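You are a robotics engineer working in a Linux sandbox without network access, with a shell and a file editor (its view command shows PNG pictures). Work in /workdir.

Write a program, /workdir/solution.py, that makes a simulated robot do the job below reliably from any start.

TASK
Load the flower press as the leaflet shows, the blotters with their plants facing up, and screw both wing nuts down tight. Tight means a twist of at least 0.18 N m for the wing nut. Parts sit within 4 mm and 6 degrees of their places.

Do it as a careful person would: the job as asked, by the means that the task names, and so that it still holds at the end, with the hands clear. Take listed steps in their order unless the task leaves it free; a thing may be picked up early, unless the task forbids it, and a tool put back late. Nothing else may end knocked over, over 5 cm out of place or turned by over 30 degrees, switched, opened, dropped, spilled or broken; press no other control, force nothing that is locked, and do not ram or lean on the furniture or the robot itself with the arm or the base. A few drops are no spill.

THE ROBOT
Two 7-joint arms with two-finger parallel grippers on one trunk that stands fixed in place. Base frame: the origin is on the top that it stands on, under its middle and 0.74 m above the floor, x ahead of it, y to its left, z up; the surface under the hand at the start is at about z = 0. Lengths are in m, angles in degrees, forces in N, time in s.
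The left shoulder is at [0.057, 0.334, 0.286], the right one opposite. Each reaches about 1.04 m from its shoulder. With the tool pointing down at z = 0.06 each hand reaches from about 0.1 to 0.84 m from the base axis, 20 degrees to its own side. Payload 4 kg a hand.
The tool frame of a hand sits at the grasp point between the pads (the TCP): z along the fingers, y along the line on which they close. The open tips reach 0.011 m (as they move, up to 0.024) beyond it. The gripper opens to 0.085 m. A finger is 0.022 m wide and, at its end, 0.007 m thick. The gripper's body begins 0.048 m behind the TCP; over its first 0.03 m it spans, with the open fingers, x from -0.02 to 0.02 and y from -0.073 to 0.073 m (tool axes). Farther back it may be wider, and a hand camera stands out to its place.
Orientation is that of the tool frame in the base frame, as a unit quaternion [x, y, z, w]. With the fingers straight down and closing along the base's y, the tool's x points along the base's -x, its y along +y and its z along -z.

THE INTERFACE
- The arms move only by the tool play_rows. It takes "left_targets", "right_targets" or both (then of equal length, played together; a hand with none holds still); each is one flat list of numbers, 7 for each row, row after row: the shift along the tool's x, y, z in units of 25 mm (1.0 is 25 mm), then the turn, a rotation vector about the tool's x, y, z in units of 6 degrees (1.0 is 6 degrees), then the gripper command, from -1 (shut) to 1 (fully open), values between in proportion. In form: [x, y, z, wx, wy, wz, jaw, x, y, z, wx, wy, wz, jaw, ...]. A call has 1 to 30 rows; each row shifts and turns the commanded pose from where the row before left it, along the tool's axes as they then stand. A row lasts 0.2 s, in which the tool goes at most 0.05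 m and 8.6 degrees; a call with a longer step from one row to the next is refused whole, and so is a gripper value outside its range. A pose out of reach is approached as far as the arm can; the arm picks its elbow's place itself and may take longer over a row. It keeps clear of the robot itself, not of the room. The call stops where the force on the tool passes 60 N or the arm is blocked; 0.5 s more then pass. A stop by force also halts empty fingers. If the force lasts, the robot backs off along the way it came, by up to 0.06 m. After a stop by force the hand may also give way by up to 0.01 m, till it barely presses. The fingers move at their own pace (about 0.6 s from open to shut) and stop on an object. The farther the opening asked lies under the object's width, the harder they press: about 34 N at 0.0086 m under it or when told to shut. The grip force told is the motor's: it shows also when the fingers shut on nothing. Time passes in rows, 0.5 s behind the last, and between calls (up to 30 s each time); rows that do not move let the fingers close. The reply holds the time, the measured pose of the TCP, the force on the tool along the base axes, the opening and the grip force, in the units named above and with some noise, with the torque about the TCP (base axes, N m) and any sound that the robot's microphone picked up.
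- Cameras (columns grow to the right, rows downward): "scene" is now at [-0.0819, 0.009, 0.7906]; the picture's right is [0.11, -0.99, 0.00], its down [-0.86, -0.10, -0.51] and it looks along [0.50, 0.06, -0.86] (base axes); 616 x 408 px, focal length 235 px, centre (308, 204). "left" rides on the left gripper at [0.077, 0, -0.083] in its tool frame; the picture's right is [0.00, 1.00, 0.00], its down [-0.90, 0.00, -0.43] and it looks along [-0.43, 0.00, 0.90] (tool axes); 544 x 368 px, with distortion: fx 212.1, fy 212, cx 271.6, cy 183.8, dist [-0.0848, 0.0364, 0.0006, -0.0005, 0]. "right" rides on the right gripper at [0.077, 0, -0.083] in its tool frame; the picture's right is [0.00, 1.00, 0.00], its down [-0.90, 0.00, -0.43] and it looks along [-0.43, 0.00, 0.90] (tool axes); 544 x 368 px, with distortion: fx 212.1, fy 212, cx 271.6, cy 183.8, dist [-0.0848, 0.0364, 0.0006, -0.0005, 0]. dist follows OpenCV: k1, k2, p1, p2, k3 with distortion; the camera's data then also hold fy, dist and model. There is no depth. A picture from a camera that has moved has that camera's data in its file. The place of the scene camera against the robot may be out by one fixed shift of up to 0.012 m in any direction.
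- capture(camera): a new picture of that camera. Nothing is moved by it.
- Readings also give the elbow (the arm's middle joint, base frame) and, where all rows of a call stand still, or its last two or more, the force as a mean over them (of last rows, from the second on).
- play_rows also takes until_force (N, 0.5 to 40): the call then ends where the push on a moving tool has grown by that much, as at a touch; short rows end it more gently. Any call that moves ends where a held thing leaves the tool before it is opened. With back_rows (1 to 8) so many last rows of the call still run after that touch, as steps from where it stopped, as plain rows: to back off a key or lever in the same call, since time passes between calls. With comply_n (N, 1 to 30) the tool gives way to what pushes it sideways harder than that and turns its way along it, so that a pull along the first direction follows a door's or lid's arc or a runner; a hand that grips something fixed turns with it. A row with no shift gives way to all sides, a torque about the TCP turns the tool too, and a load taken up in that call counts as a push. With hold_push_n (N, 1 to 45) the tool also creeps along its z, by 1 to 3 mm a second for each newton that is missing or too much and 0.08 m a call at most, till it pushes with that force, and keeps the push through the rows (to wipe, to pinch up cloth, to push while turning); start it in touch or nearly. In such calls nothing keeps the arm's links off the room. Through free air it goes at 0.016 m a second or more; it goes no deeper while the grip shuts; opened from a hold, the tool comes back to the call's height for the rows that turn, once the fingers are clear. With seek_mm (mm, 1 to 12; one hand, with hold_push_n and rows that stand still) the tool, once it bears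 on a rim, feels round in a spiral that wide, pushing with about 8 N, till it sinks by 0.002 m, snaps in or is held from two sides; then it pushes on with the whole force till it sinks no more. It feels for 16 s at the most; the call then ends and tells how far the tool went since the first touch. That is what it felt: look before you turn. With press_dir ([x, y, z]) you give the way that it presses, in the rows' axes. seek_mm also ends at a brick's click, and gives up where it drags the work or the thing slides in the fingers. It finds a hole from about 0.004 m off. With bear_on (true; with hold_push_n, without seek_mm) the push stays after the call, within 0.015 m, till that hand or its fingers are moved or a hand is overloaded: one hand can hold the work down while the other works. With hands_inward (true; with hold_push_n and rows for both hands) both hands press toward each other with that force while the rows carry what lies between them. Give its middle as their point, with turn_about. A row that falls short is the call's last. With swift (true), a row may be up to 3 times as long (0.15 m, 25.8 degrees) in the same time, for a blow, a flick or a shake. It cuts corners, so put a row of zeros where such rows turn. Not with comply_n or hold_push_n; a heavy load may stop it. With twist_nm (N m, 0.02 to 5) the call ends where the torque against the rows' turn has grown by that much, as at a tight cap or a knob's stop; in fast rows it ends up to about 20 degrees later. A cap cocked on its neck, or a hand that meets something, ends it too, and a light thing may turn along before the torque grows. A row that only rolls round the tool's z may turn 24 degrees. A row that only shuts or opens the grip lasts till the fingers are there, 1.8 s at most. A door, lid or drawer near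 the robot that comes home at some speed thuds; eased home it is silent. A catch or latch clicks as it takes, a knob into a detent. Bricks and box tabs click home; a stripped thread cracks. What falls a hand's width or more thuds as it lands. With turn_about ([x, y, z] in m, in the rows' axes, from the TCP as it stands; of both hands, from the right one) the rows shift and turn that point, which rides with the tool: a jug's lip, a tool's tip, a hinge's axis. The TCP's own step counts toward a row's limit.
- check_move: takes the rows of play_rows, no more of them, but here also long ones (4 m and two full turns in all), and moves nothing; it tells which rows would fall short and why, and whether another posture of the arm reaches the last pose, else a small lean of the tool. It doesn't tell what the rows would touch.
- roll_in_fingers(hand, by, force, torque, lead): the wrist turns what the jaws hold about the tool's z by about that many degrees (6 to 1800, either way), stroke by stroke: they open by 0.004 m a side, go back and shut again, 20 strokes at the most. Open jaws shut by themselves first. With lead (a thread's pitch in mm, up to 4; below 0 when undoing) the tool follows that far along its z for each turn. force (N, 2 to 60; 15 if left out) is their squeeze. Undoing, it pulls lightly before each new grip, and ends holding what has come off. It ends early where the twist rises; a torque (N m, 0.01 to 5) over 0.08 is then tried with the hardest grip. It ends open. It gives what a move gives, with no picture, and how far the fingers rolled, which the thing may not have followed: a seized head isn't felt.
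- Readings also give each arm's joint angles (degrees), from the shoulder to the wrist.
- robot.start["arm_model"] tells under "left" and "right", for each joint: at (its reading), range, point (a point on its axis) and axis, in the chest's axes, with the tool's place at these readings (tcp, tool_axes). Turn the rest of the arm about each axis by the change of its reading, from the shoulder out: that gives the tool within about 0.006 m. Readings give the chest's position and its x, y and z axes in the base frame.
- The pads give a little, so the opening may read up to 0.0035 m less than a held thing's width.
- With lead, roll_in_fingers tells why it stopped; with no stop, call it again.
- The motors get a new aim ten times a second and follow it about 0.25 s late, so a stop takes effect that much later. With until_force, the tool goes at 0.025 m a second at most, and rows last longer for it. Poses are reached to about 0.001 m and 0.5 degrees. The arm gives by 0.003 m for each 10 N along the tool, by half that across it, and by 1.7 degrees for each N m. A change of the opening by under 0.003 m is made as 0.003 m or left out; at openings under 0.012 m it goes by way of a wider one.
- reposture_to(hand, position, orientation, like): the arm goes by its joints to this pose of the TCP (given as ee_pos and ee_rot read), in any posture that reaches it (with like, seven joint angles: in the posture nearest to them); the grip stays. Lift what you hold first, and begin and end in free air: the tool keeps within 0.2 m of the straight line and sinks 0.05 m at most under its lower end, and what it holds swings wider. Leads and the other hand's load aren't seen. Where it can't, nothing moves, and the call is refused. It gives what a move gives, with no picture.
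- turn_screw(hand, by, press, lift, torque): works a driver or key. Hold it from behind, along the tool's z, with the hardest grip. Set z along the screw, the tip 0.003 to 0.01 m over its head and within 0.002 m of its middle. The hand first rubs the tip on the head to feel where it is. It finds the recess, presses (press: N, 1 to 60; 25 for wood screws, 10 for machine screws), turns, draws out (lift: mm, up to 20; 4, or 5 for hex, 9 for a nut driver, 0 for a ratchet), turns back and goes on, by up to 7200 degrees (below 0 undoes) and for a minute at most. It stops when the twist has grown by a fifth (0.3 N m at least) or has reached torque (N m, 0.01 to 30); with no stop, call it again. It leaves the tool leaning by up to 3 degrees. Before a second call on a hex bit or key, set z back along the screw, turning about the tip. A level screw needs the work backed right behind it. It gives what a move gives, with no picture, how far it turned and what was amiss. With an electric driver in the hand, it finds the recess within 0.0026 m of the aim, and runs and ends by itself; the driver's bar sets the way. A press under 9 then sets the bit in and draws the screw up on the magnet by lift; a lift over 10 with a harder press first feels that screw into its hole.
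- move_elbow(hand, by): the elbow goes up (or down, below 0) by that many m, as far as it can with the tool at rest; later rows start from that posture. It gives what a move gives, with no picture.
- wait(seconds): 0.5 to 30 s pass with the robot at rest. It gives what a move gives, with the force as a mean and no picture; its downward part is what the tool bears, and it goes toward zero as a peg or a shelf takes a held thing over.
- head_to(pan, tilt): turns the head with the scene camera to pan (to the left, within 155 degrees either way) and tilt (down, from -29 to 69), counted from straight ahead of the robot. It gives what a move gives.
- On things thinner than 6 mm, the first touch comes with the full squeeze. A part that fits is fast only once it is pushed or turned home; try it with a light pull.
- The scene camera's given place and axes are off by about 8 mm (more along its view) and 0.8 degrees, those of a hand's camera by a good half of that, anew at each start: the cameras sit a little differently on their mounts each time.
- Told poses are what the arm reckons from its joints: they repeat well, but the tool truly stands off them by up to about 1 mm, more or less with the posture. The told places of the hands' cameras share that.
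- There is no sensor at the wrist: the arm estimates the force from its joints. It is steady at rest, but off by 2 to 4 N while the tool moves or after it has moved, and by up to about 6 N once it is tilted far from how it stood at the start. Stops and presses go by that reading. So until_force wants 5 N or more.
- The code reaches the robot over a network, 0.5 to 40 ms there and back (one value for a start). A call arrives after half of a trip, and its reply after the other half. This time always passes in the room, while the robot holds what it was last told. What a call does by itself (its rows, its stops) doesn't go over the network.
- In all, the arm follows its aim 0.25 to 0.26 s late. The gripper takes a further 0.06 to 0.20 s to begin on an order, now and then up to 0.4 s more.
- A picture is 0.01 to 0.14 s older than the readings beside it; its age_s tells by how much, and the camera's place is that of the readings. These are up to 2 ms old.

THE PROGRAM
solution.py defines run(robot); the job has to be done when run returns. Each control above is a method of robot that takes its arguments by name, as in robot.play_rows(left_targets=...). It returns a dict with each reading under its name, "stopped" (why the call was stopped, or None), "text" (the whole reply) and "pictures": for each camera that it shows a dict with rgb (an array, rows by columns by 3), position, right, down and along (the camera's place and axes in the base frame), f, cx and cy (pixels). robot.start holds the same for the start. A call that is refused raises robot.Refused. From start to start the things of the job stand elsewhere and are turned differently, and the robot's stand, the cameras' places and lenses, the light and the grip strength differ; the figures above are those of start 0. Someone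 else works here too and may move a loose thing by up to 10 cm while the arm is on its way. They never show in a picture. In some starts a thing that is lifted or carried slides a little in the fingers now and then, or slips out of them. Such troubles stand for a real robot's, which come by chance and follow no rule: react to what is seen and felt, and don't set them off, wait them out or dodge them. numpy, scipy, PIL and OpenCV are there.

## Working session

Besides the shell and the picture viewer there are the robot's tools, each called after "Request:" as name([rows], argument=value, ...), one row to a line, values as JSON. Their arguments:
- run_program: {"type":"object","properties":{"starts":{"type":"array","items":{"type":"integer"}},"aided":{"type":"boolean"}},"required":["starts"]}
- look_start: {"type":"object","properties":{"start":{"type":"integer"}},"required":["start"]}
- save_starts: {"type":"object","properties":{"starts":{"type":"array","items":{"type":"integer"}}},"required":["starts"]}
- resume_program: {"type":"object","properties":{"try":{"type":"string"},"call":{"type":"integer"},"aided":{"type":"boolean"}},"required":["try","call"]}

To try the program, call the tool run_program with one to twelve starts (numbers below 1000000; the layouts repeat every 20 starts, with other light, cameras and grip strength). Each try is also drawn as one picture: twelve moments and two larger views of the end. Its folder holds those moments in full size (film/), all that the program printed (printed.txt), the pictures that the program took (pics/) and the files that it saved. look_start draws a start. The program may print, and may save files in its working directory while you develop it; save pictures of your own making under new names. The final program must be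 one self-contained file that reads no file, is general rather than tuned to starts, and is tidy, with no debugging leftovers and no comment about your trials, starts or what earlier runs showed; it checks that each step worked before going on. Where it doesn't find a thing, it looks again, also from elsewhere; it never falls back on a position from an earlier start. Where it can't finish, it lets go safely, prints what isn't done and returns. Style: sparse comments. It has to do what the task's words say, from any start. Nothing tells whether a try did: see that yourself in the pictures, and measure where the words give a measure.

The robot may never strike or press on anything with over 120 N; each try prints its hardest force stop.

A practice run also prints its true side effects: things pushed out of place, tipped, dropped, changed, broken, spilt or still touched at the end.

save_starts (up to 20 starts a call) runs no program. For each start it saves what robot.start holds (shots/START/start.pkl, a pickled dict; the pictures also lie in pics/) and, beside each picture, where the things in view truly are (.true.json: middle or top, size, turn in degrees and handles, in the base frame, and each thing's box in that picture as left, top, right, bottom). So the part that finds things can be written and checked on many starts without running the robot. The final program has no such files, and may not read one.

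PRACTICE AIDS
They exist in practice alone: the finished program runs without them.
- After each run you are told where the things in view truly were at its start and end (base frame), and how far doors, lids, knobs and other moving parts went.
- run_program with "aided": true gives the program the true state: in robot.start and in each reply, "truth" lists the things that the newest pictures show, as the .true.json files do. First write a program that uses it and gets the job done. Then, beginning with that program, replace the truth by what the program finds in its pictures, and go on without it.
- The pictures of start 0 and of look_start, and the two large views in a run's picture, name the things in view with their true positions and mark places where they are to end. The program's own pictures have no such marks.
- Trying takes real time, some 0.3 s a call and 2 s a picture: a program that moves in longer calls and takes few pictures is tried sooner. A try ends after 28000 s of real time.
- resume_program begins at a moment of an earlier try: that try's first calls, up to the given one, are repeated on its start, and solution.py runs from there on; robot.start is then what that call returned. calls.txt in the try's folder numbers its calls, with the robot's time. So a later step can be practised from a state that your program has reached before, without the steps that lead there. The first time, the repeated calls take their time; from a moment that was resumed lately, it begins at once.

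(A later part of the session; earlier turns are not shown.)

```bash
cd /workdir; sed -n 1,700p solution.py
```

```text
"""Load the flower press (card, daisy, card, fern, card, top board) and tighten both wing nuts.

Poses are 4x4 matrices in the base frame, lengths are in m and angles in degrees.
A sheet's frame lies on its upper face, a nut's on its foot, the press's on the table.
"""
from contextlib import suppress
from dataclasses import dataclass, replace
from itertools import chain, product

import cv2
import numpy as np
from scipy.spatial import ConvexHull
from scipy.spatial.transform import Rotation

LAYERS = ('card', 'daisy blotter', 'card', 'fern blotter', 'card', 'top board')
THICKNESS = {'card': 0.004, 'daisy blotter': 0.003, 'fern blotter': 0.003, 'top board': 0.012}
SHEET_HALF = (0.085, 0.027)
HOLE_RADIUS = 0.0043
FRAME_HALF = (0.11, 0.05)
REST_TOP = 0.014
FRAME_TOP = 0.017
STACK_TOP = FRAME_TOP + sum(THICKNESS[kind] for kind in LAYERS)
BOLT_X = 0.070
BOLT_TOP = 0.059
THREAD_START = 0.053  # of the foot of a nut that has just been set on
LEAFLET = (0.21, 0.0965, 0.265)  # half width, half depth and height of the folded card
HUB_WIDTH = 0.012
WING_SPAN = 0.033
ROUND_WINGS = 0.044  # an opening at which the fingers can turn round a nut
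PITCH = 0.001
OPEN = 0.085
WRIST = 0.3095  # from the wrist's centre to the TCP


class Setback(Exception):
    """A step did not work; it may be tried again."""


# ---------------------------------------------------------------- geometry

def shift(x=0.0, y=0.0, z=0.0):
    pose = np.eye(4)
    pose[:3, 3] = x, y, z
    return pose


def turn(x=0.0, y=0.0, z=0.0):
    pose = np.eye(4)
    pose[:3, :3] = cv2.Rodrigues(np.radians([x, y, z]))[0]
    return pose


def nudge(six):
    """A small motion: three shifts in mm and a rotation vector."""
    return shift(*np.asarray(six[:3]) / 1000) @ turn(*six[3:6])


def rotation_of(pose):
    return Rotation.from_matrix(pose[:3, :3]).as_rotvec(degrees=True)


def inverse(pose):
    return np.linalg.inv(pose)


def place(pose):
    return pose[:3, 3].copy()


def apply(pose, points):
    return np.asarray(points, float) @ pose[:3, :3].T + pose[:3, 3]


def bearing(vector):
    return np.degrees(np.arctan2(vector[1], vector[0]))


def tilt_of(pose):
    return np.degrees(np.arccos(np.clip(pose[2, 2], -1, 1)))


def wrap(angle, period=360):
    return (angle + period / 2) % period - period / 2


def apart(a, b):
    return np.hypot(*(a[:2, 3] - b[:2, 3]))


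def ramp(values, zero, one):
    return np.clip((values - zero) / (one - zero), 0, 1)


def pointing_down(position, yaw, lean=0.0):
    """A tool pose with the camera's side towards yaw; a positive lean raises the camera."""
    return shift(*position) @ turn(z=yaw) @ turn(x=180) @ turn(y=lean)


def swing_and_yaw(tool):
    """Split a tool's orientation into its swing off the vertical and its yaw."""
    axis = np.cross([0, 0, -1], tool[:3, 2])
    sine = np.linalg.norm(axis)
    swing = axis / max(sine, 1e-9) * np.degrees(np.arctan2(sine, -tool[2, 2]))
    return swing, bearing((turn(*-swing) @ tool)[:, 0])


def tip_reach(gap):
    """How far the fingertips stand beyond the TCP; they swing on 57 mm links."""
    return np.sqrt(0.0571 ** 2 - (gap / 2 - 0.0059) ** 2) - 0.0328


def fingertips(gap):
    return np.array([(x, side * (gap / 2 + y), tip_reach(gap))
                     for x in (-0.011, 0, 0.011) for side in (-1, 1) for y in (0.001, 0.007)])


def finger_backs(gap):
    """Where the fingers thicken, just behind their tips."""
    return np.array([(x, side * (gap / 2 + 0.013), tip_reach(gap) - 0.008)
                     for x in np.linspace(-0.011, 0.011, 5) for side in (-1, 1)])


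def hand_outline(gap):
    """Points on the outside of the gripper, its camera and the wrist."""
    tip, knuckle = tip_reach(gap), 0.062 + 0.13 * gap
    corners = [(0.011, gap / 2 + 0.007, tip), (0.014, gap / 2 + 0.022, tip - 0.04),
               (0.02, knuckle, -0.048), (0.02, knuckle, -0.08)]
    corners += [(x, y, z) for z in (-0.1, -0.15, -0.2, -0.25, -0.31)
                for x, y in ((0.045, 0.019), (0.019, 0.045))]
    points = [(a * x, b * y, z) for x, y, z in corners for a in (-1, 1) for b in (-1, 1)]
    points += [(x, b * y, z) for b in (-1, 1) for x, y, z in
               ((0.06, 0.025, -0.08), (0.098, 0.025, -0.07), (0.11, 0.025, -0.1), (0.09, 0.05, -0.16))]
    return np.array(points)


HAND_BODY = np.array([(x, part * y, z) for x, y, z in hand_outline(OPEN) if z < -0.04 for part in (0, 1)])


# ---------------------------------------------------------------- seeing

# Against the table: log red/green, log blue/green and log brightness; then leeway in hue and deepest shade.
COLOURS = {
    'table': (0.0, 0.0, 0.0, 0.04, 0.9),
    'card': (0.385, -0.15, -0.05, 0.05, 0.6),
    'wood': (0.29, -0.07, 0.2, 0.05, 0.75),
    'pink': (0.50, 0.31, 0.07, 0.07, 0.45),
    'yellow': (0.21, -0.25, 0.38, 0.05, 0.3),
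    'leaf': (-0.1, -0.35, -0.1, 0.1, 0.3),
    'red': (1.05, 0.05, -0.7, 0.2, 0.3),
    'violet': (0.50, 0.70, -0.5, 0.17, 0.3),
    'blue': (-0.15, 0.42, -0.1, 0.08, 0.6),
    'cream': (0.19, 0.08, 0.1, 0.035, 0.6),
    'grey': (0.16, 0.2, 0.2, 0.04, 1.05),
    'brass': (0.40, -0.7, -0.3, 0.17, 0.75),
}


def box(half_x, half_y, low, high):
    return np.array(list(product((-half_x, half_x), (-half_y, half_y), (low, high))))


def disc(radius, heights, x=0.0, y=0.0):
    return np.array([(x + radius * np.cos(angle), y + radius * np.sin(angle), z)
                     for angle in np.radians(range(0, 360, 20)) for z in heights])


def square_grid(half, cell):
    steps = np.arange(-round(half / cell), round(half / cell) + 1) * cell
    return np.dstack(np.meshgrid(steps, steps, 0))


def sample(image, pixels, outside=0.0):
    return cv2.remap(image, pixels.astype(np.float32), None, cv2.INTER_LINEAR, borderValue=outside)


@dataclass
class Patch:
    """Part of a look from above: the band from near to far round a rectangle, and what its colours count."""
    colours: str
    weight: float
    half: tuple
    near: float = -1.0
    far: float = 0.0
    centre: tuple = (0.0, 0.0)

    def kernel(self, points):
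        out = np.abs(points[..., :2] - self.centre) - self.half
        distance = np.linalg.norm(np.maximum(out, 0), axis=-1) + np.minimum(out.max(axis=-1), 0)
        inside = (distance > self.near) & (distance <= self.far)
        return self.weight * inside / inside.sum()


@dataclass
class Shape:
    colours: str
    height: float  # at which the pattern is looked for
    pattern: list
    parts: list  # convex bodies, given by their corners
    marks: list = ()  # holes and screw heads
    period: int = 180  # of the pattern, when turned


def sheet_shape(kind, colours, *pattern):
    around = [Patch(colours, -0.7, SHEET_HALF, 0.004, 0.014), Patch('table', 0.3, SHEET_HALF, 0.004, 0.02)]
    return Shape(colours, 0.018, [*pattern, *around], [box(*SHEET_HALF, -THICKNESS[kind], 0)],
                 [disc(HOLE_RADIUS, [0], x) for x in (-BOLT_X, BOLT_X)])


WING = np.array([(x, y, z) for y in (-1.5, 1.5) for x, z in
                 ((5, 2), (14, 7.5), (16.5, 11.5), (16, 16), (12.5, 18), (9, 16), (5, 10))]) / 1000
ON_ITS_SIDE = shift(0, 0.0063, 0.009) @ turn(x=115)  # a nut that rests on its rim and both wings
STAND = np.vstack([box(*LEAFLET[:2], 0, 0), box(LEAFLET[0], 0, 0, LEAFLET[2]) + (0, 0.055, 0)])
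SHAPES = {
    'card': sheet_shape('card', 'card wood', Patch('card wood', 0.4, SHEET_HALF), Patch('card', 0.4, SHEET_HALF),
                        Patch('red violet pink', -2, (0.05, 0.012))),
    'daisy blotter': sheet_shape('daisy blotter', 'pink', Patch('pink', 0.7, SHEET_HALF),
                                 Patch('pink grey cream', 0.35, SHEET_HALF)),
    'fern blotter': sheet_shape('fern blotter', 'yellow leaf', Patch('yellow', 0.65, SHEET_HALF),
                                Patch('yellow wood cream', 0.25, SHEET_HALF), Patch('leaf', 1.0, (0.05, 0.018)),
                                Patch('red violet', -2, (0.05, 0.012))),
    'top board': sheet_shape(
        'top board', 'wood card', Patch('wood', 0.5, SHEET_HALF), Patch('table blue', -1, (0.08, 0.022)),
        Patch('violet pink grey cream', 0.4, (0, 0), far=0.013),
        *(Patch('red pink brass', 0.25, (0, 0), far=0.013, centre=(x, 0)) for x in (-0.037, 0.037)),
        *(Patch('pink grey blue table', -0.5, (0.01, 0.022), centre=(x, 0)) for x in (-BOLT_X, BOLT_X))),
    'press': Shape('wood card', 0.01,
                   [Patch('wood card', 0.8, FRAME_HALF), Patch('wood card', -0.7, FRAME_HALF, 0.004, 0.016),
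                    Patch('table pink', -1, FRAME_HALF), Patch('table', 0.3, FRAME_HALF, 0.004, 0.016)],
                   [box(*FRAME_HALF, 0, 0.005), box(0.102, 0.042, 0.005, 0.0135)],
                   [disc(0.003, [0.0148], x, y) for x in (-0.09, 0.09) for y in (-0.0345, 0.0345)]),
    'wing nut': Shape('brass yellow', 0.007,
                      [Patch('brass yellow', 0.8, (0, 0), far=0.009), Patch('table', -0.4, (0, 0), far=0.009),
                       Patch('brass yellow leaf red violet pink', -2, (0, 0), 0.02, 0.03),
                       Patch('red violet pink grey', -1.5, (0, 0), far=0.016),
                       Patch('table', 0.4, (0, 0), 0.018, 0.028)],
                      [disc(0.009, [0, 0.002]), disc(0.0062, [0, 0.01]), WING, WING * (-1, 1, 1)], period=1),
    'leaflet': Shape('cream grey', 0.0,
                     [Patch('cream grey', 0.4, (0.2, 0.04), centre=(0, 0.045 - LEAFLET[1])),
                      Patch('card wood red violet brass', 0.6, (0.17, 0.025), centre=(0, 0.05 - LEAFLET[1])),
                      Patch('table', 0.6, (0.21, 0.01), centre=(0, -0.012 - LEAFLET[1])),
                      Patch('table', -1, (0.21, 0.02), centre=(0, 0.022 - LEAFLET[1]))],
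                     [box(*LEAFLET[:2], 0, 0.002)], period=360),
}
NUT_ON_BOARD = replace(SHAPES['wing nut'], height=STACK_TOP + 0.007, pattern=[Patch('brass', 1, (0, 0), far=0.009)])


def camera_pose(picture):
    pose = shift(*picture['position'])
    pose[:3, :3] = np.transpose([picture[axis] for axis in ('right', 'down', 'along')])
    return pose


class View:
    """One picture with its camera."""

    def __init__(self, picture, mount=np.eye(4), table_colour=None, tool=None):
        self.told, self.mount, self.tool = camera_pose(picture), mount, tool
        self.focal = np.array([picture['f'], picture.get('fy', picture['f'])])
        self.centre = np.array([picture['cx'], picture['cy']])
        self.distortion = picture.get('dist', np.zeros(5))
        self.rgb = cv2.GaussianBlur(np.asarray(picture['rgb'], np.float32), (0, 0), 0.6)
        self.logs = np.log(self.rgb + 8)
        red, green, blue = np.moveaxis(self.logs, 2, 0)
        table = (2 * green - red - blue > 0.2) & (np.abs(red - blue - 0.13) < 0.24) & (green > 4.2)
        self.table_colour = np.median(self.logs[table], axis=0) if table.mean() > 0.02 else table_colour
        if self.table_colour is None:
            raise Setback('the table is not in view')
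        self.allowance = 0.15 * ramp(np.exp(self.table_colour[1]), 203, 243)  # for colours that are washed out
        self.hidden = np.zeros(green.shape, np.float32) if tool is None else self.fingers()
        self.shares = self.classify()

    def fingers(self):
        dark = (self.logs.max(axis=2) < self.table_colour[1] - 0.65).astype(np.uint8)
        _, labels = cv2.connectedComponents(cv2.morphologyEx(dark, cv2.MORPH_OPEN, np.ones((7, 7))))
        return cv2.dilate(np.isin(labels, labels[-1][labels[-1] > 0]).astype(np.float32), np.ones((11, 11)))

    def slopes(self, points):
        local = apply(inverse(self.told @ self.mount), points)
        return local[..., :2] / np.maximum(local[..., 2:], 0.005)

    def blank(self, points):
        """Disregard the colours inside the silhouette of these points."""
        mask = np.ones_like(self.hidden)
        cv2.fillConvexPoly(mask, cv2.convexHull(self.project(points).clip(-9000, 9000).astype(np.int32)), 0)
        self.shares = {name: share * mask for name, share in self.shares.items()}

    def project(self, points):
        slopes = self.slopes(points)
        k1, k2, p1, p2, k3 = self.distortion
        r2 = np.minimum((slopes ** 2).sum(axis=-1, keepdims=True), 4)
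        scale = 1 + r2 * (k1 + r2 * (k2 + r2 * k3)) + 2 * slopes @ [[p2], [p1]]
        return (slopes * scale + r2 * (p2, p1)) * self.focal + self.centre

    def classify(self):
        """Each colour's share in each pixel, allowing for shade and overexposure."""
        odds = {}
        for name, (red, blue, light, leeway, deepest) in COLOURS.items():
            metric = ((np.eye(3) - 1 / 3) / leeway + 1.3).astype(np.float32)
            pixels = np.moveaxis(self.logs @ metric, 2, 0).copy()
            shades = np.arange(-deepest, 0.16, 0.15)[:, None]
            tones = np.minimum(self.table_colour + (red, 0, blue) + light + shades, np.log(263)) @ metric
            miss = np.min([((pixels - tone[:, None, None]) ** 2).sum(axis=0) for tone in np.float32(tones)], axis=0)
            odds[name] = np.exp(-miss / 2) / leeway ** 2
        total = sum(odds.values()) + 2
        return {name: odd / total for name, odd in odds.items()}

    def like(self, colours):
        return sum(self.shares[name] for name in colours.split())

    def scan(self, shape, around, radius, least=0.54):
        """Level poses near a place where the picture shows the shape's pattern, best first."""
        size = max(np.hypot(*np.abs(patch.centre) + patch.half) + patch.far for patch in shape.pattern)
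        ground = square_grid(radius + size, size / 22) + (*place(around)[:2], shape.height)
        pixels, stencil = self.project(ground), square_grid(size, size / 22)
        maps = [sample(self.like(patch.colours), pixels) for patch in shape.pattern]
        yaws = range(0, shape.period, 6)
        scores = np.array([sum(cv2.filter2D(image, -1, patch.kernel(apply(turn(z=-yaw), stencil)))
                               for image, patch in zip(maps, shape.pattern)) for yaw in yaws])
        best = scores.max(axis=0) * (np.linalg.norm((ground - place(around))[..., :2], axis=2) < radius)
        found, extent = [], 1.7 * np.vstack(shape.parts).max(axis=0)[:2]
        while best.max() > least - self.allowance and len(found) < 5:
            row, column = np.unravel_index(best.argmax(), best.shape)
            found.append(shift(*ground[row, column, :2]) @ turn(z=yaws[scores[:, row, column].argmax()]))
            best[(np.abs(apply(inverse(found[-1]), ground)[..., :2]) < extent).all(axis=2)] = 0
        return found

    def matches(self, kind, pose):
        """Whether a sheet in this pose has the colours of this kind, with its picture facing up."""
        stencil = square_grid(SHEET_HALF[0], 0.002)
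        pixels = self.project(apply(pose, stencil))
        score = sum((sample(self.like(patch.colours), pixels) * patch.kernel(stencil)).sum()
                    for patch in SHAPES[kind].pattern if patch.near < 0)
        hues = sample(self.logs, self.project(apply(pose, stencil * (0.5, 0.2, 0)))) @ (1, -1, 0)
< truncated lines 334-383 >
...   profile = sample(self.rgb, lines)
            strength = np.linalg.norm(np.gradient(profile, axis=1), axis=2) / 2.5
        strength = strength[:, 6:-6] * (sample(self.hidden, lines, 1)[:, 6:-6] == 0)
        peak = np.argmax(strength * (1 - 0.4 * (steps[6:-6] / reach) ** 2), axis=1).clip(1, strength.shape[1] - 2)
        before, at, after = (strength[np.arange(len(peak)), peak + i] for i in (-1, 0, 1))
        vertex = (after - before) / np.maximum(2 * at - before - after, 1e-6) / 4
        offset = steps[6 + peak] + vertex.clip(-0.5, 0.5)
        found = at > 1
        return points[found], normals[found], (pixels + offset[:, None] * normals)[found], len(points)


EDGE_INSET = 0.3  # px by which a body's edge shows inside its true outline

# How far a fit may move a thing: three shifts in mm and three turns.
LEVEL = (30, 30, 0, 0, 0, 20)
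FREE = (30, 30, 10, 10, 5, 20)
GRIPPED = (10, 1, 3, 0.5, 5, 1)
STACKED = (2, 2, 2, 1, 1, 1)
THREADED = (0.3, 0.3, 10, 0, 0, 20)


def fit(views, shape, pose, slack, reaches=(12, 6, 3, 2), mount_slack=(0,) * 6):
    """Draw a shape onto its edges in the views. Gives the pose and the share of the outline that agrees."""
    slack = np.r_[slack, mount_slack]
    free, mount = np.flatnonzero(slack), views[0].mount

    def unpack(values):
        change = np.zeros(12)
        change[free] = values * slack[free]
        if any(mount_slack):
            for view in views:
                view.mount = mount @ nudge(change[6:])
        return pose @ nudge(change[:6])

    def misses(values):
        moved = unpack(values)
        return np.concatenate([((view.project(apply(moved, points)) - seen) * normals).sum(axis=1) - inset
                               for view, inset, (points, normals, seen, _) in found])

    values = np.zeros(len(free))
    for reach in np.repeat(reaches, 2):
        moved, fine = unpack(values), reach <= 3
        colours = None if fine else shape.colours
        found = [(view, EDGE_INSET, view.edges(moved, shape.parts, reach, colours)) for view in views]
        if fine and shape.marks:
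            found += [(view, 0, view.edges(moved, shape.marks, reach)) for view in views]
        miss = misses(values)
        slope = np.array([misses(values + step) - miss for step in np.eye(len(free)) / 1000]) * 1000
        change, prior = np.zeros(len(free)), np.eye(len(free)) * reach / 2
        for _ in range(8):
            weighted = slope / (1 + ((miss + change @ slope) * 5 / reach) ** 2)
            change = -np.linalg.solve(weighted @ slope.T + prior, weighted @ miss + prior @ values)
        values += change
    weights = np.concatenate([np.full(len(points), 1 / max(count, 14)) for _, _, (points, _, _, count) in found])
    return unpack(values), weights @ (np.abs(misses(values)) < 0.4 * reaches[-1]) / len(found)


def best_of(fits):
    return max(fits, key=lambda result: result[1], default=(None, 0))


def shows(view, kind, due, slack, aside, above):
    """Whether the view shows a sheet with its holes this near to where they are due."""
    pose, agreement = fit([view], SHAPES[kind], due, slack, (3, 2))
    holes = [(-BOLT_X, 0, 0), (BOLT_X, 0, 0)]
    drift = (apply(pose, holes) - apply(due, holes)) / (aside, aside, above)
    return agreement > 0.45 and np.linalg.norm(drift, axis=1).max() < 1


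def shows_threaded(view, kind, press, height):
    """Whether a sheet at this height covers the stack to its corners, with both bolts standing out of it."""
    due = press @ shift(z=height)
    tips = [view.share('grey cream', apply(press @ shift(x, 0, BOLT_TOP), square_grid(0.002, 0.0005)))
            for x in (-BOLT_X, BOLT_X)]
    card = [view.share('card', apply(due @ shift(x, y), square_grid(0.006, 0.002)))
            for x in (-BOLT_X, BOLT_X) for y in (-0.016, 0.016)]
    covers = view.matches(kind, due) and np.ptp(card) < 0.55
    return covers and min(tips) > 0.2 and shows(view, kind, due, STACKED, 0.004, 0.008)


def leaflet_behind(view, press):
    for spot in view.scan(SHAPES['leaflet'], press, 0.4, 0.7):
        if (apply(inverse(spot), [place(press), (0, 0, 0)])[:, 1] < (-0.14, -0.3)).all():
            return fit([view], SHAPES['leaflet'], spot, LEVEL, (12, 8, 4))[0]
    return None


def sheet_fits(view, kind, spot):
    shape, eye = SHAPES[kind], place(view.told)
    for height in np.add((0, REST_TOP, 0.028, 0.045), THICKNESS[kind]):
        towards = (eye - place(spot)) * (height - shape.height) / (eye[2] - shape.height)
        guess = shift(*towards[:2], height) @ spot
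        yield fit([view], shape, guess, FREE)
        yield fit([view], shape, fit([view], shape, guess, LEVEL, (6, 3))[0], FREE, (3, 2))


def askew_fits(view, kind, near):
    """Fits by edges alone, for a sheet that leans on something or lies on its own colour."""
    plain = replace(SHAPES[kind], colours=None)
    for six in product((-16, 0, 16), (-10, 0, 10), [0], (-30, 0, 30), (-14, 0, 14), (-8, 0, 8)):
        yield fit([view], plain, near @ nudge(six), FREE, (8, 4, 3, 2))


def nut_fits(view, kind, spot):
    upright, ground = SHAPES[kind], shift(*place(spot)[:2], STACK_TOP if spot[2, 3] > STACK_TOP / 2 else 0)
    fits = [fit([view], shape, ground @ turn(z=yaw), LEVEL, (6, 4, 2))
            for shape in (upright, replace(upright, colours=None)) for yaw in range(0, 180, 36)]
    if best_of(fits)[1] < 0.85:
        fallen = replace(upright, parts=[apply(ON_ITS_SIDE, part) for part in upright.parts])
        for yaw in range(0, 360, 30):
            pose, agreement = fit([view], fallen, ground @ turn(z=yaw), LEVEL, (6, 4, 2))
            fits.append((pose @ ON_ITS_SIDE, agreement))
    return fits


def locate(view, kind, near):
    """The pose of the thing of this kind that lies nearest to a place, and how well its outline agrees."""
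    def likely(result):
        pose, agreement = result
        if kind not in THICKNESS:
            return agreement > 0.6
        lowest = apply(pose, shape.parts[0])[:, 2].min()
        return agreement > 0.5 and -0.005 < lowest < BOLT_TOP + 0.005 and view.matches(kind, pose)

    shape = SHAPES[kind]
    usual, thorough = (sheet_fits, askew_fits) if kind in THICKNESS else (nut_fits, nut_fits)
    pose, agreement = None, 0
    for spot in sorted(view.scan(shape, near, 0.15), key=lambda spot: apart(spot, near)):
        pose, agreement = best_of(filter(likely, usual(view, kind, spot)))
        if agreement:
            break
    close = agreement and apart(pose, near) < 0.06
    if agreement < 0.8 or not close:
        other = best_of(filter(likely, thorough(view, kind, pose if close else near)))
        if other[1] > (agreement if close else 0.7):
            return other
    return pose, agreement


# ---------------------------------------------------------------- arms

class Room:
    """The things that hands and loads keep away from."""

    def __init__(self):
        self.posts = [(0.0, 0.0, 0.055, 0.17), (-0.07, 0.0, 0.06, 0.8)]  # x, y, radius, height
        self.faces = ConvexHull(STAND).equations
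        self.leaflet = self.press = None

    def headroom(self, points):
        """How far these points stay above the press and the low things on the table."""
        points, over_press = np.reshape(points, (-1, 3)), False
        if self.press is not None:
            over_press = (np.abs(apply(inverse(self.press), points)[:, :2]) < np.add(SHEET_HALF, 0.01)).all(axis=1)
        return (points[:, 2] - np.where(over_press, BOLT_TOP, 0.02)).min()

    def clearance(self, points):
        x, y, z = np.reshape(points, (-1, 3)).T
        gaps = [np.maximum(np.hypot(x - px, y - py) - radius, z - height).min()
                for px, py, radius, height in self.posts]
        if self.leaflet is not None:
            local = apply(inverse(self.leaflet), np.reshape(points, (-1, 3)))
            gaps.append((local @ self.faces[:, :3].T + self.faces[:, 3]).max(axis=1).min())
        return min(gaps)


class Arm:
    TRAVEL_HEIGHT = 0.11
    PARK_HEIGHT = 0.33

    def __init__(self, robot, side, room):
        self.robot, self.side, self.room = robot, side, room
        self.outward = 1 if side == 'left' else -1
        self.state = robot.start
        joints = np.array(robot.start['arm_model'][side]['point']) + robot.start['chest position']
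        self.shoulder = np.array([*joints[0][:2], joints[1][2]])
        room.posts.append((*self.shoulder[:2], 0.05, 0.4))
        self.middle = np.eye(4)  # between the fingers, from the told TCP
        self.aim = self.pose
        self.opening = OPEN
        self.load = np.empty((0, 3))
        self.from_camera = place(inverse(camera_pose(robot.start['pictures'][side])) @ self.pose)
        self.mount = np.eye(4)
        self.press = None  # as this arm reckons it
        self.table_colour = None
        self.parked = False

    def read(self, name):
        return self.state[f'{self.side}_{name}']

    @property
    def pose(self):
        pose = shift(*self.read('ee_pos'))
        pose[:3, :3] = Rotation.from_quat(self.read('ee_rot')).as_matrix()
        return pose @ self.middle

    @property
    def gap(self):
        return self.read('finger_gap')

    def is_over(self, tool):
        return apart(self.aim, tool) < 0.03 and np.linalg.norm(rotation_of(inverse(self.aim) @ tool)) < 12

    def reach_margin(self, tool):
        stretch = np.linalg.norm(apply(tool, (0, 0, -WRIST)) - self.shoulder)
        return min(stretch - 0.238, 0.728 - stretch)

    def azimuth(self, tool):
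        return bearing(apply(tool, (0, 0, -WRIST)) - self.shoulder)

    def roll(self, tool):
        """The tool's yaw counted from the middle of the wrist's range."""
        return wrap(swing_and_yaw(tool)[1] - self.azimuth(tool))

    def clearance(self, tools, gap):
        outline = np.vstack([hand_outline(gap), self.load])
        return self.room.clearance([apply(tool, outline) for tool in tools])

    def strain(self, tools, gap):
        """How awkward these poses are for this arm; infinite where it cannot take them."""
        margin = min(map(self.reach_margin, tools))
        roll = max(abs(self.roll(tool)) for tool in tools)
        if margin < 0 or roll > 160:
            return np.inf
        clearance = min(self.clearance(tools, gap), self.room.headroom([apply(tool, HAND_BODY) for tool in tools]))
        if clearance < 0.002:
            return np.inf
        return 2 * ramp(margin, 0.025, 0) + 4 * ramp(clearance, 0.02, 0) + (roll / 120) ** 4

    def rows(self, poses):
        rows, last = [], self.aim
        for pose in poses:
            step = self.middle @ inverse(last) @ pose @ inverse(self.middle)
            rows += [*place(step) / 0.025, *rotation_of(step) / 6, self.opening / OPEN * 2 - 1]
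            last = pose
        return {f'{self.side}_targets': [float(value) for value in rows]}

    def play(self, poses, **limits):
        """Follow the poses, one a row. False where the arm stopped or fell short."""
        self.parked = False
        for first in range(0, len(poses), 30):
            part = poses[first:first + 30]
            self.state = self.robot.play_rows(**self.rows(part), **limits)
            self.aim = part[-1]
            miss = inverse(self.aim) @ self.pose
            short = np.linalg.norm(place(miss)) > 0.003 or np.linalg.norm(rotation_of(miss)) > 1.5
            if self.state['stopped'] or (short and 'out of reach' in self.state['text']):
                self.aim = self.pose
                return False
        return True

    def line(self, goal, step=0.025, degrees=7.0, **limits):
        start, way = self.aim, place(goal) - place(self.aim)
        rotation = rotation_of(inverse(start) @ goal)
        count = int(max(np.linalg.norm(way) / step, np.linalg.norm(rotation) / degrees)) + 1
        return self.play([shift(*way * part) @ start @ turn(*rotation * part)
                          for part in np.arange(1, count + 1) / count], **limits)

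    def rise(self, height, step=0.02):
        return self.line(shift(z=height) @ self.aim, step)

    def rest(self):
        self.state = self.robot.wait(seconds=0.5)

    def settle(self, goal, within=0.0005):
        """Come down to a pose in free air; rise and come again to trim away what the joints' friction leaves."""
        trim = np.eye(4)
        for _ in range(4):
            above = shift(z=0.008) @ goal
            if not self.line(above @ trim, 0.015):
                raise Setback('the arm does not get to its place')
            self.aim = above
            self.line(goal, 0.005)
            self.rest()
            miss = inverse(self.pose) @ goal
            offset, rotation = place(miss), rotation_of(miss)
            if np.linalg.norm(offset * (1, 1, 0.5)) < within and np.abs(rotation * (0.5, 0.5, 1)).max() < 0.3:
                break
            trim = shift(*0.8 * offset) @ turn(*0.6 * rotation)

    def grip(self, opening):
        self.opening = opening
        self.play([self.aim] * 5)

    def sweep(self, start, goal, bulge):
        """Poses on an arc round the shoulder, with the wrist turning through its own range."""
        ends = []
        for tool in (start, goal):
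            out = place(tool) - self.shoulder
            swing, _ = swing_and_yaw(tool)
            ends.append(np.r_[np.hypot(*out[:2]), bearing(out), tool[2, 3],
                              self.azimuth(tool) + self.roll(tool), swing])
        wound = -self.outward * self.read('joint angles')[6]
        ends[0][3] += 360 * round((wound - self.roll(start)) / 360)
        change = ends[1] - ends[0]
        arc = np.radians(change[1]) * (max(ends[0][0], ends[1][0]) + abs(bulge))
        length = np.linalg.norm([abs(change[0]) + 3 * abs(bulge), arc, change[2]])
        count = int(max(length / 0.03, np.linalg.norm(change[3:]) / 7)) + 1
        poses = []
        for part in np.arange(1, count + 1) / count:
            radius, azimuth, z, yaw, *swing = ends[0] + part * change
            out = apply(turn(z=azimuth), (radius + bulge * np.sin(np.pi * part), 0, 0))
            poses.append(shift(*(self.shoulder + out)[:2], z) @ turn(*swing) @ pointing_down((0, 0, 0), yaw))
        return poses

    def route(self, goal):
        def column(tool, height):
            count = int(np.ceil(max(height - tool[2, 3], 0) / 0.025))
            return [shift(z=dz) @ tool for dz in np.linspace(0, height - tool[2, 3], count + 1)]

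        floor = self.TRAVEL_HEIGHT if self.room.leaflet is not None else self.PARK_HEIGHT
        best, best_room = None, -np.inf
        enough = min(0.025, self.clearance([self.aim, goal], self.gap) - 0.002)
        for height, bulge in product((floor, 0.2, self.PARK_HEIGHT), (0, -0.06, 0.06, -0.14)):
            up, down = column(self.aim, max(height, floor)), column(goal, max(height, floor))
            poses = up[1:] + self.sweep(up[-1], down[-1], bulge) + down[-2::-1]
            room = min(self.clearance(poses, self.gap), enough)
            room += min(min(map(self.reach_margin, poses)) + 0.002, 0)
```

```bash
cd /workdir; ls runs/036_start1006 runs/036_start1006/film; for s in 1002 1006 1007 1009; do echo == $s; cat runs/036_start$s/printed.txt; done
```

```text
runs/036_start1006:
calls.txt
film
film.png
pics
printed.txt
solution.py

runs/036_start1006/film:
00_0s.png
01_39s.png
02_79s.png
03_114s.png
04_160s.png
05_221s.png
06_348s.png
07_480s.png
08_629s.png
09_737s.png
10_863s.png
11_972s.png
== 1002
Setback: the top board slipped out of the fingers
The press is loaded and both wing nuts are tight.
== 1006
The press is loaded and both wing nuts are tight.
== 1007
Setback: stopped in row 8 (right hand): the held thing left the tool; the commanded pose is now the measured one
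The press is loaded and both wing nuts are tight.
== 1009
The press is loaded and both wing nuts are tight.
```

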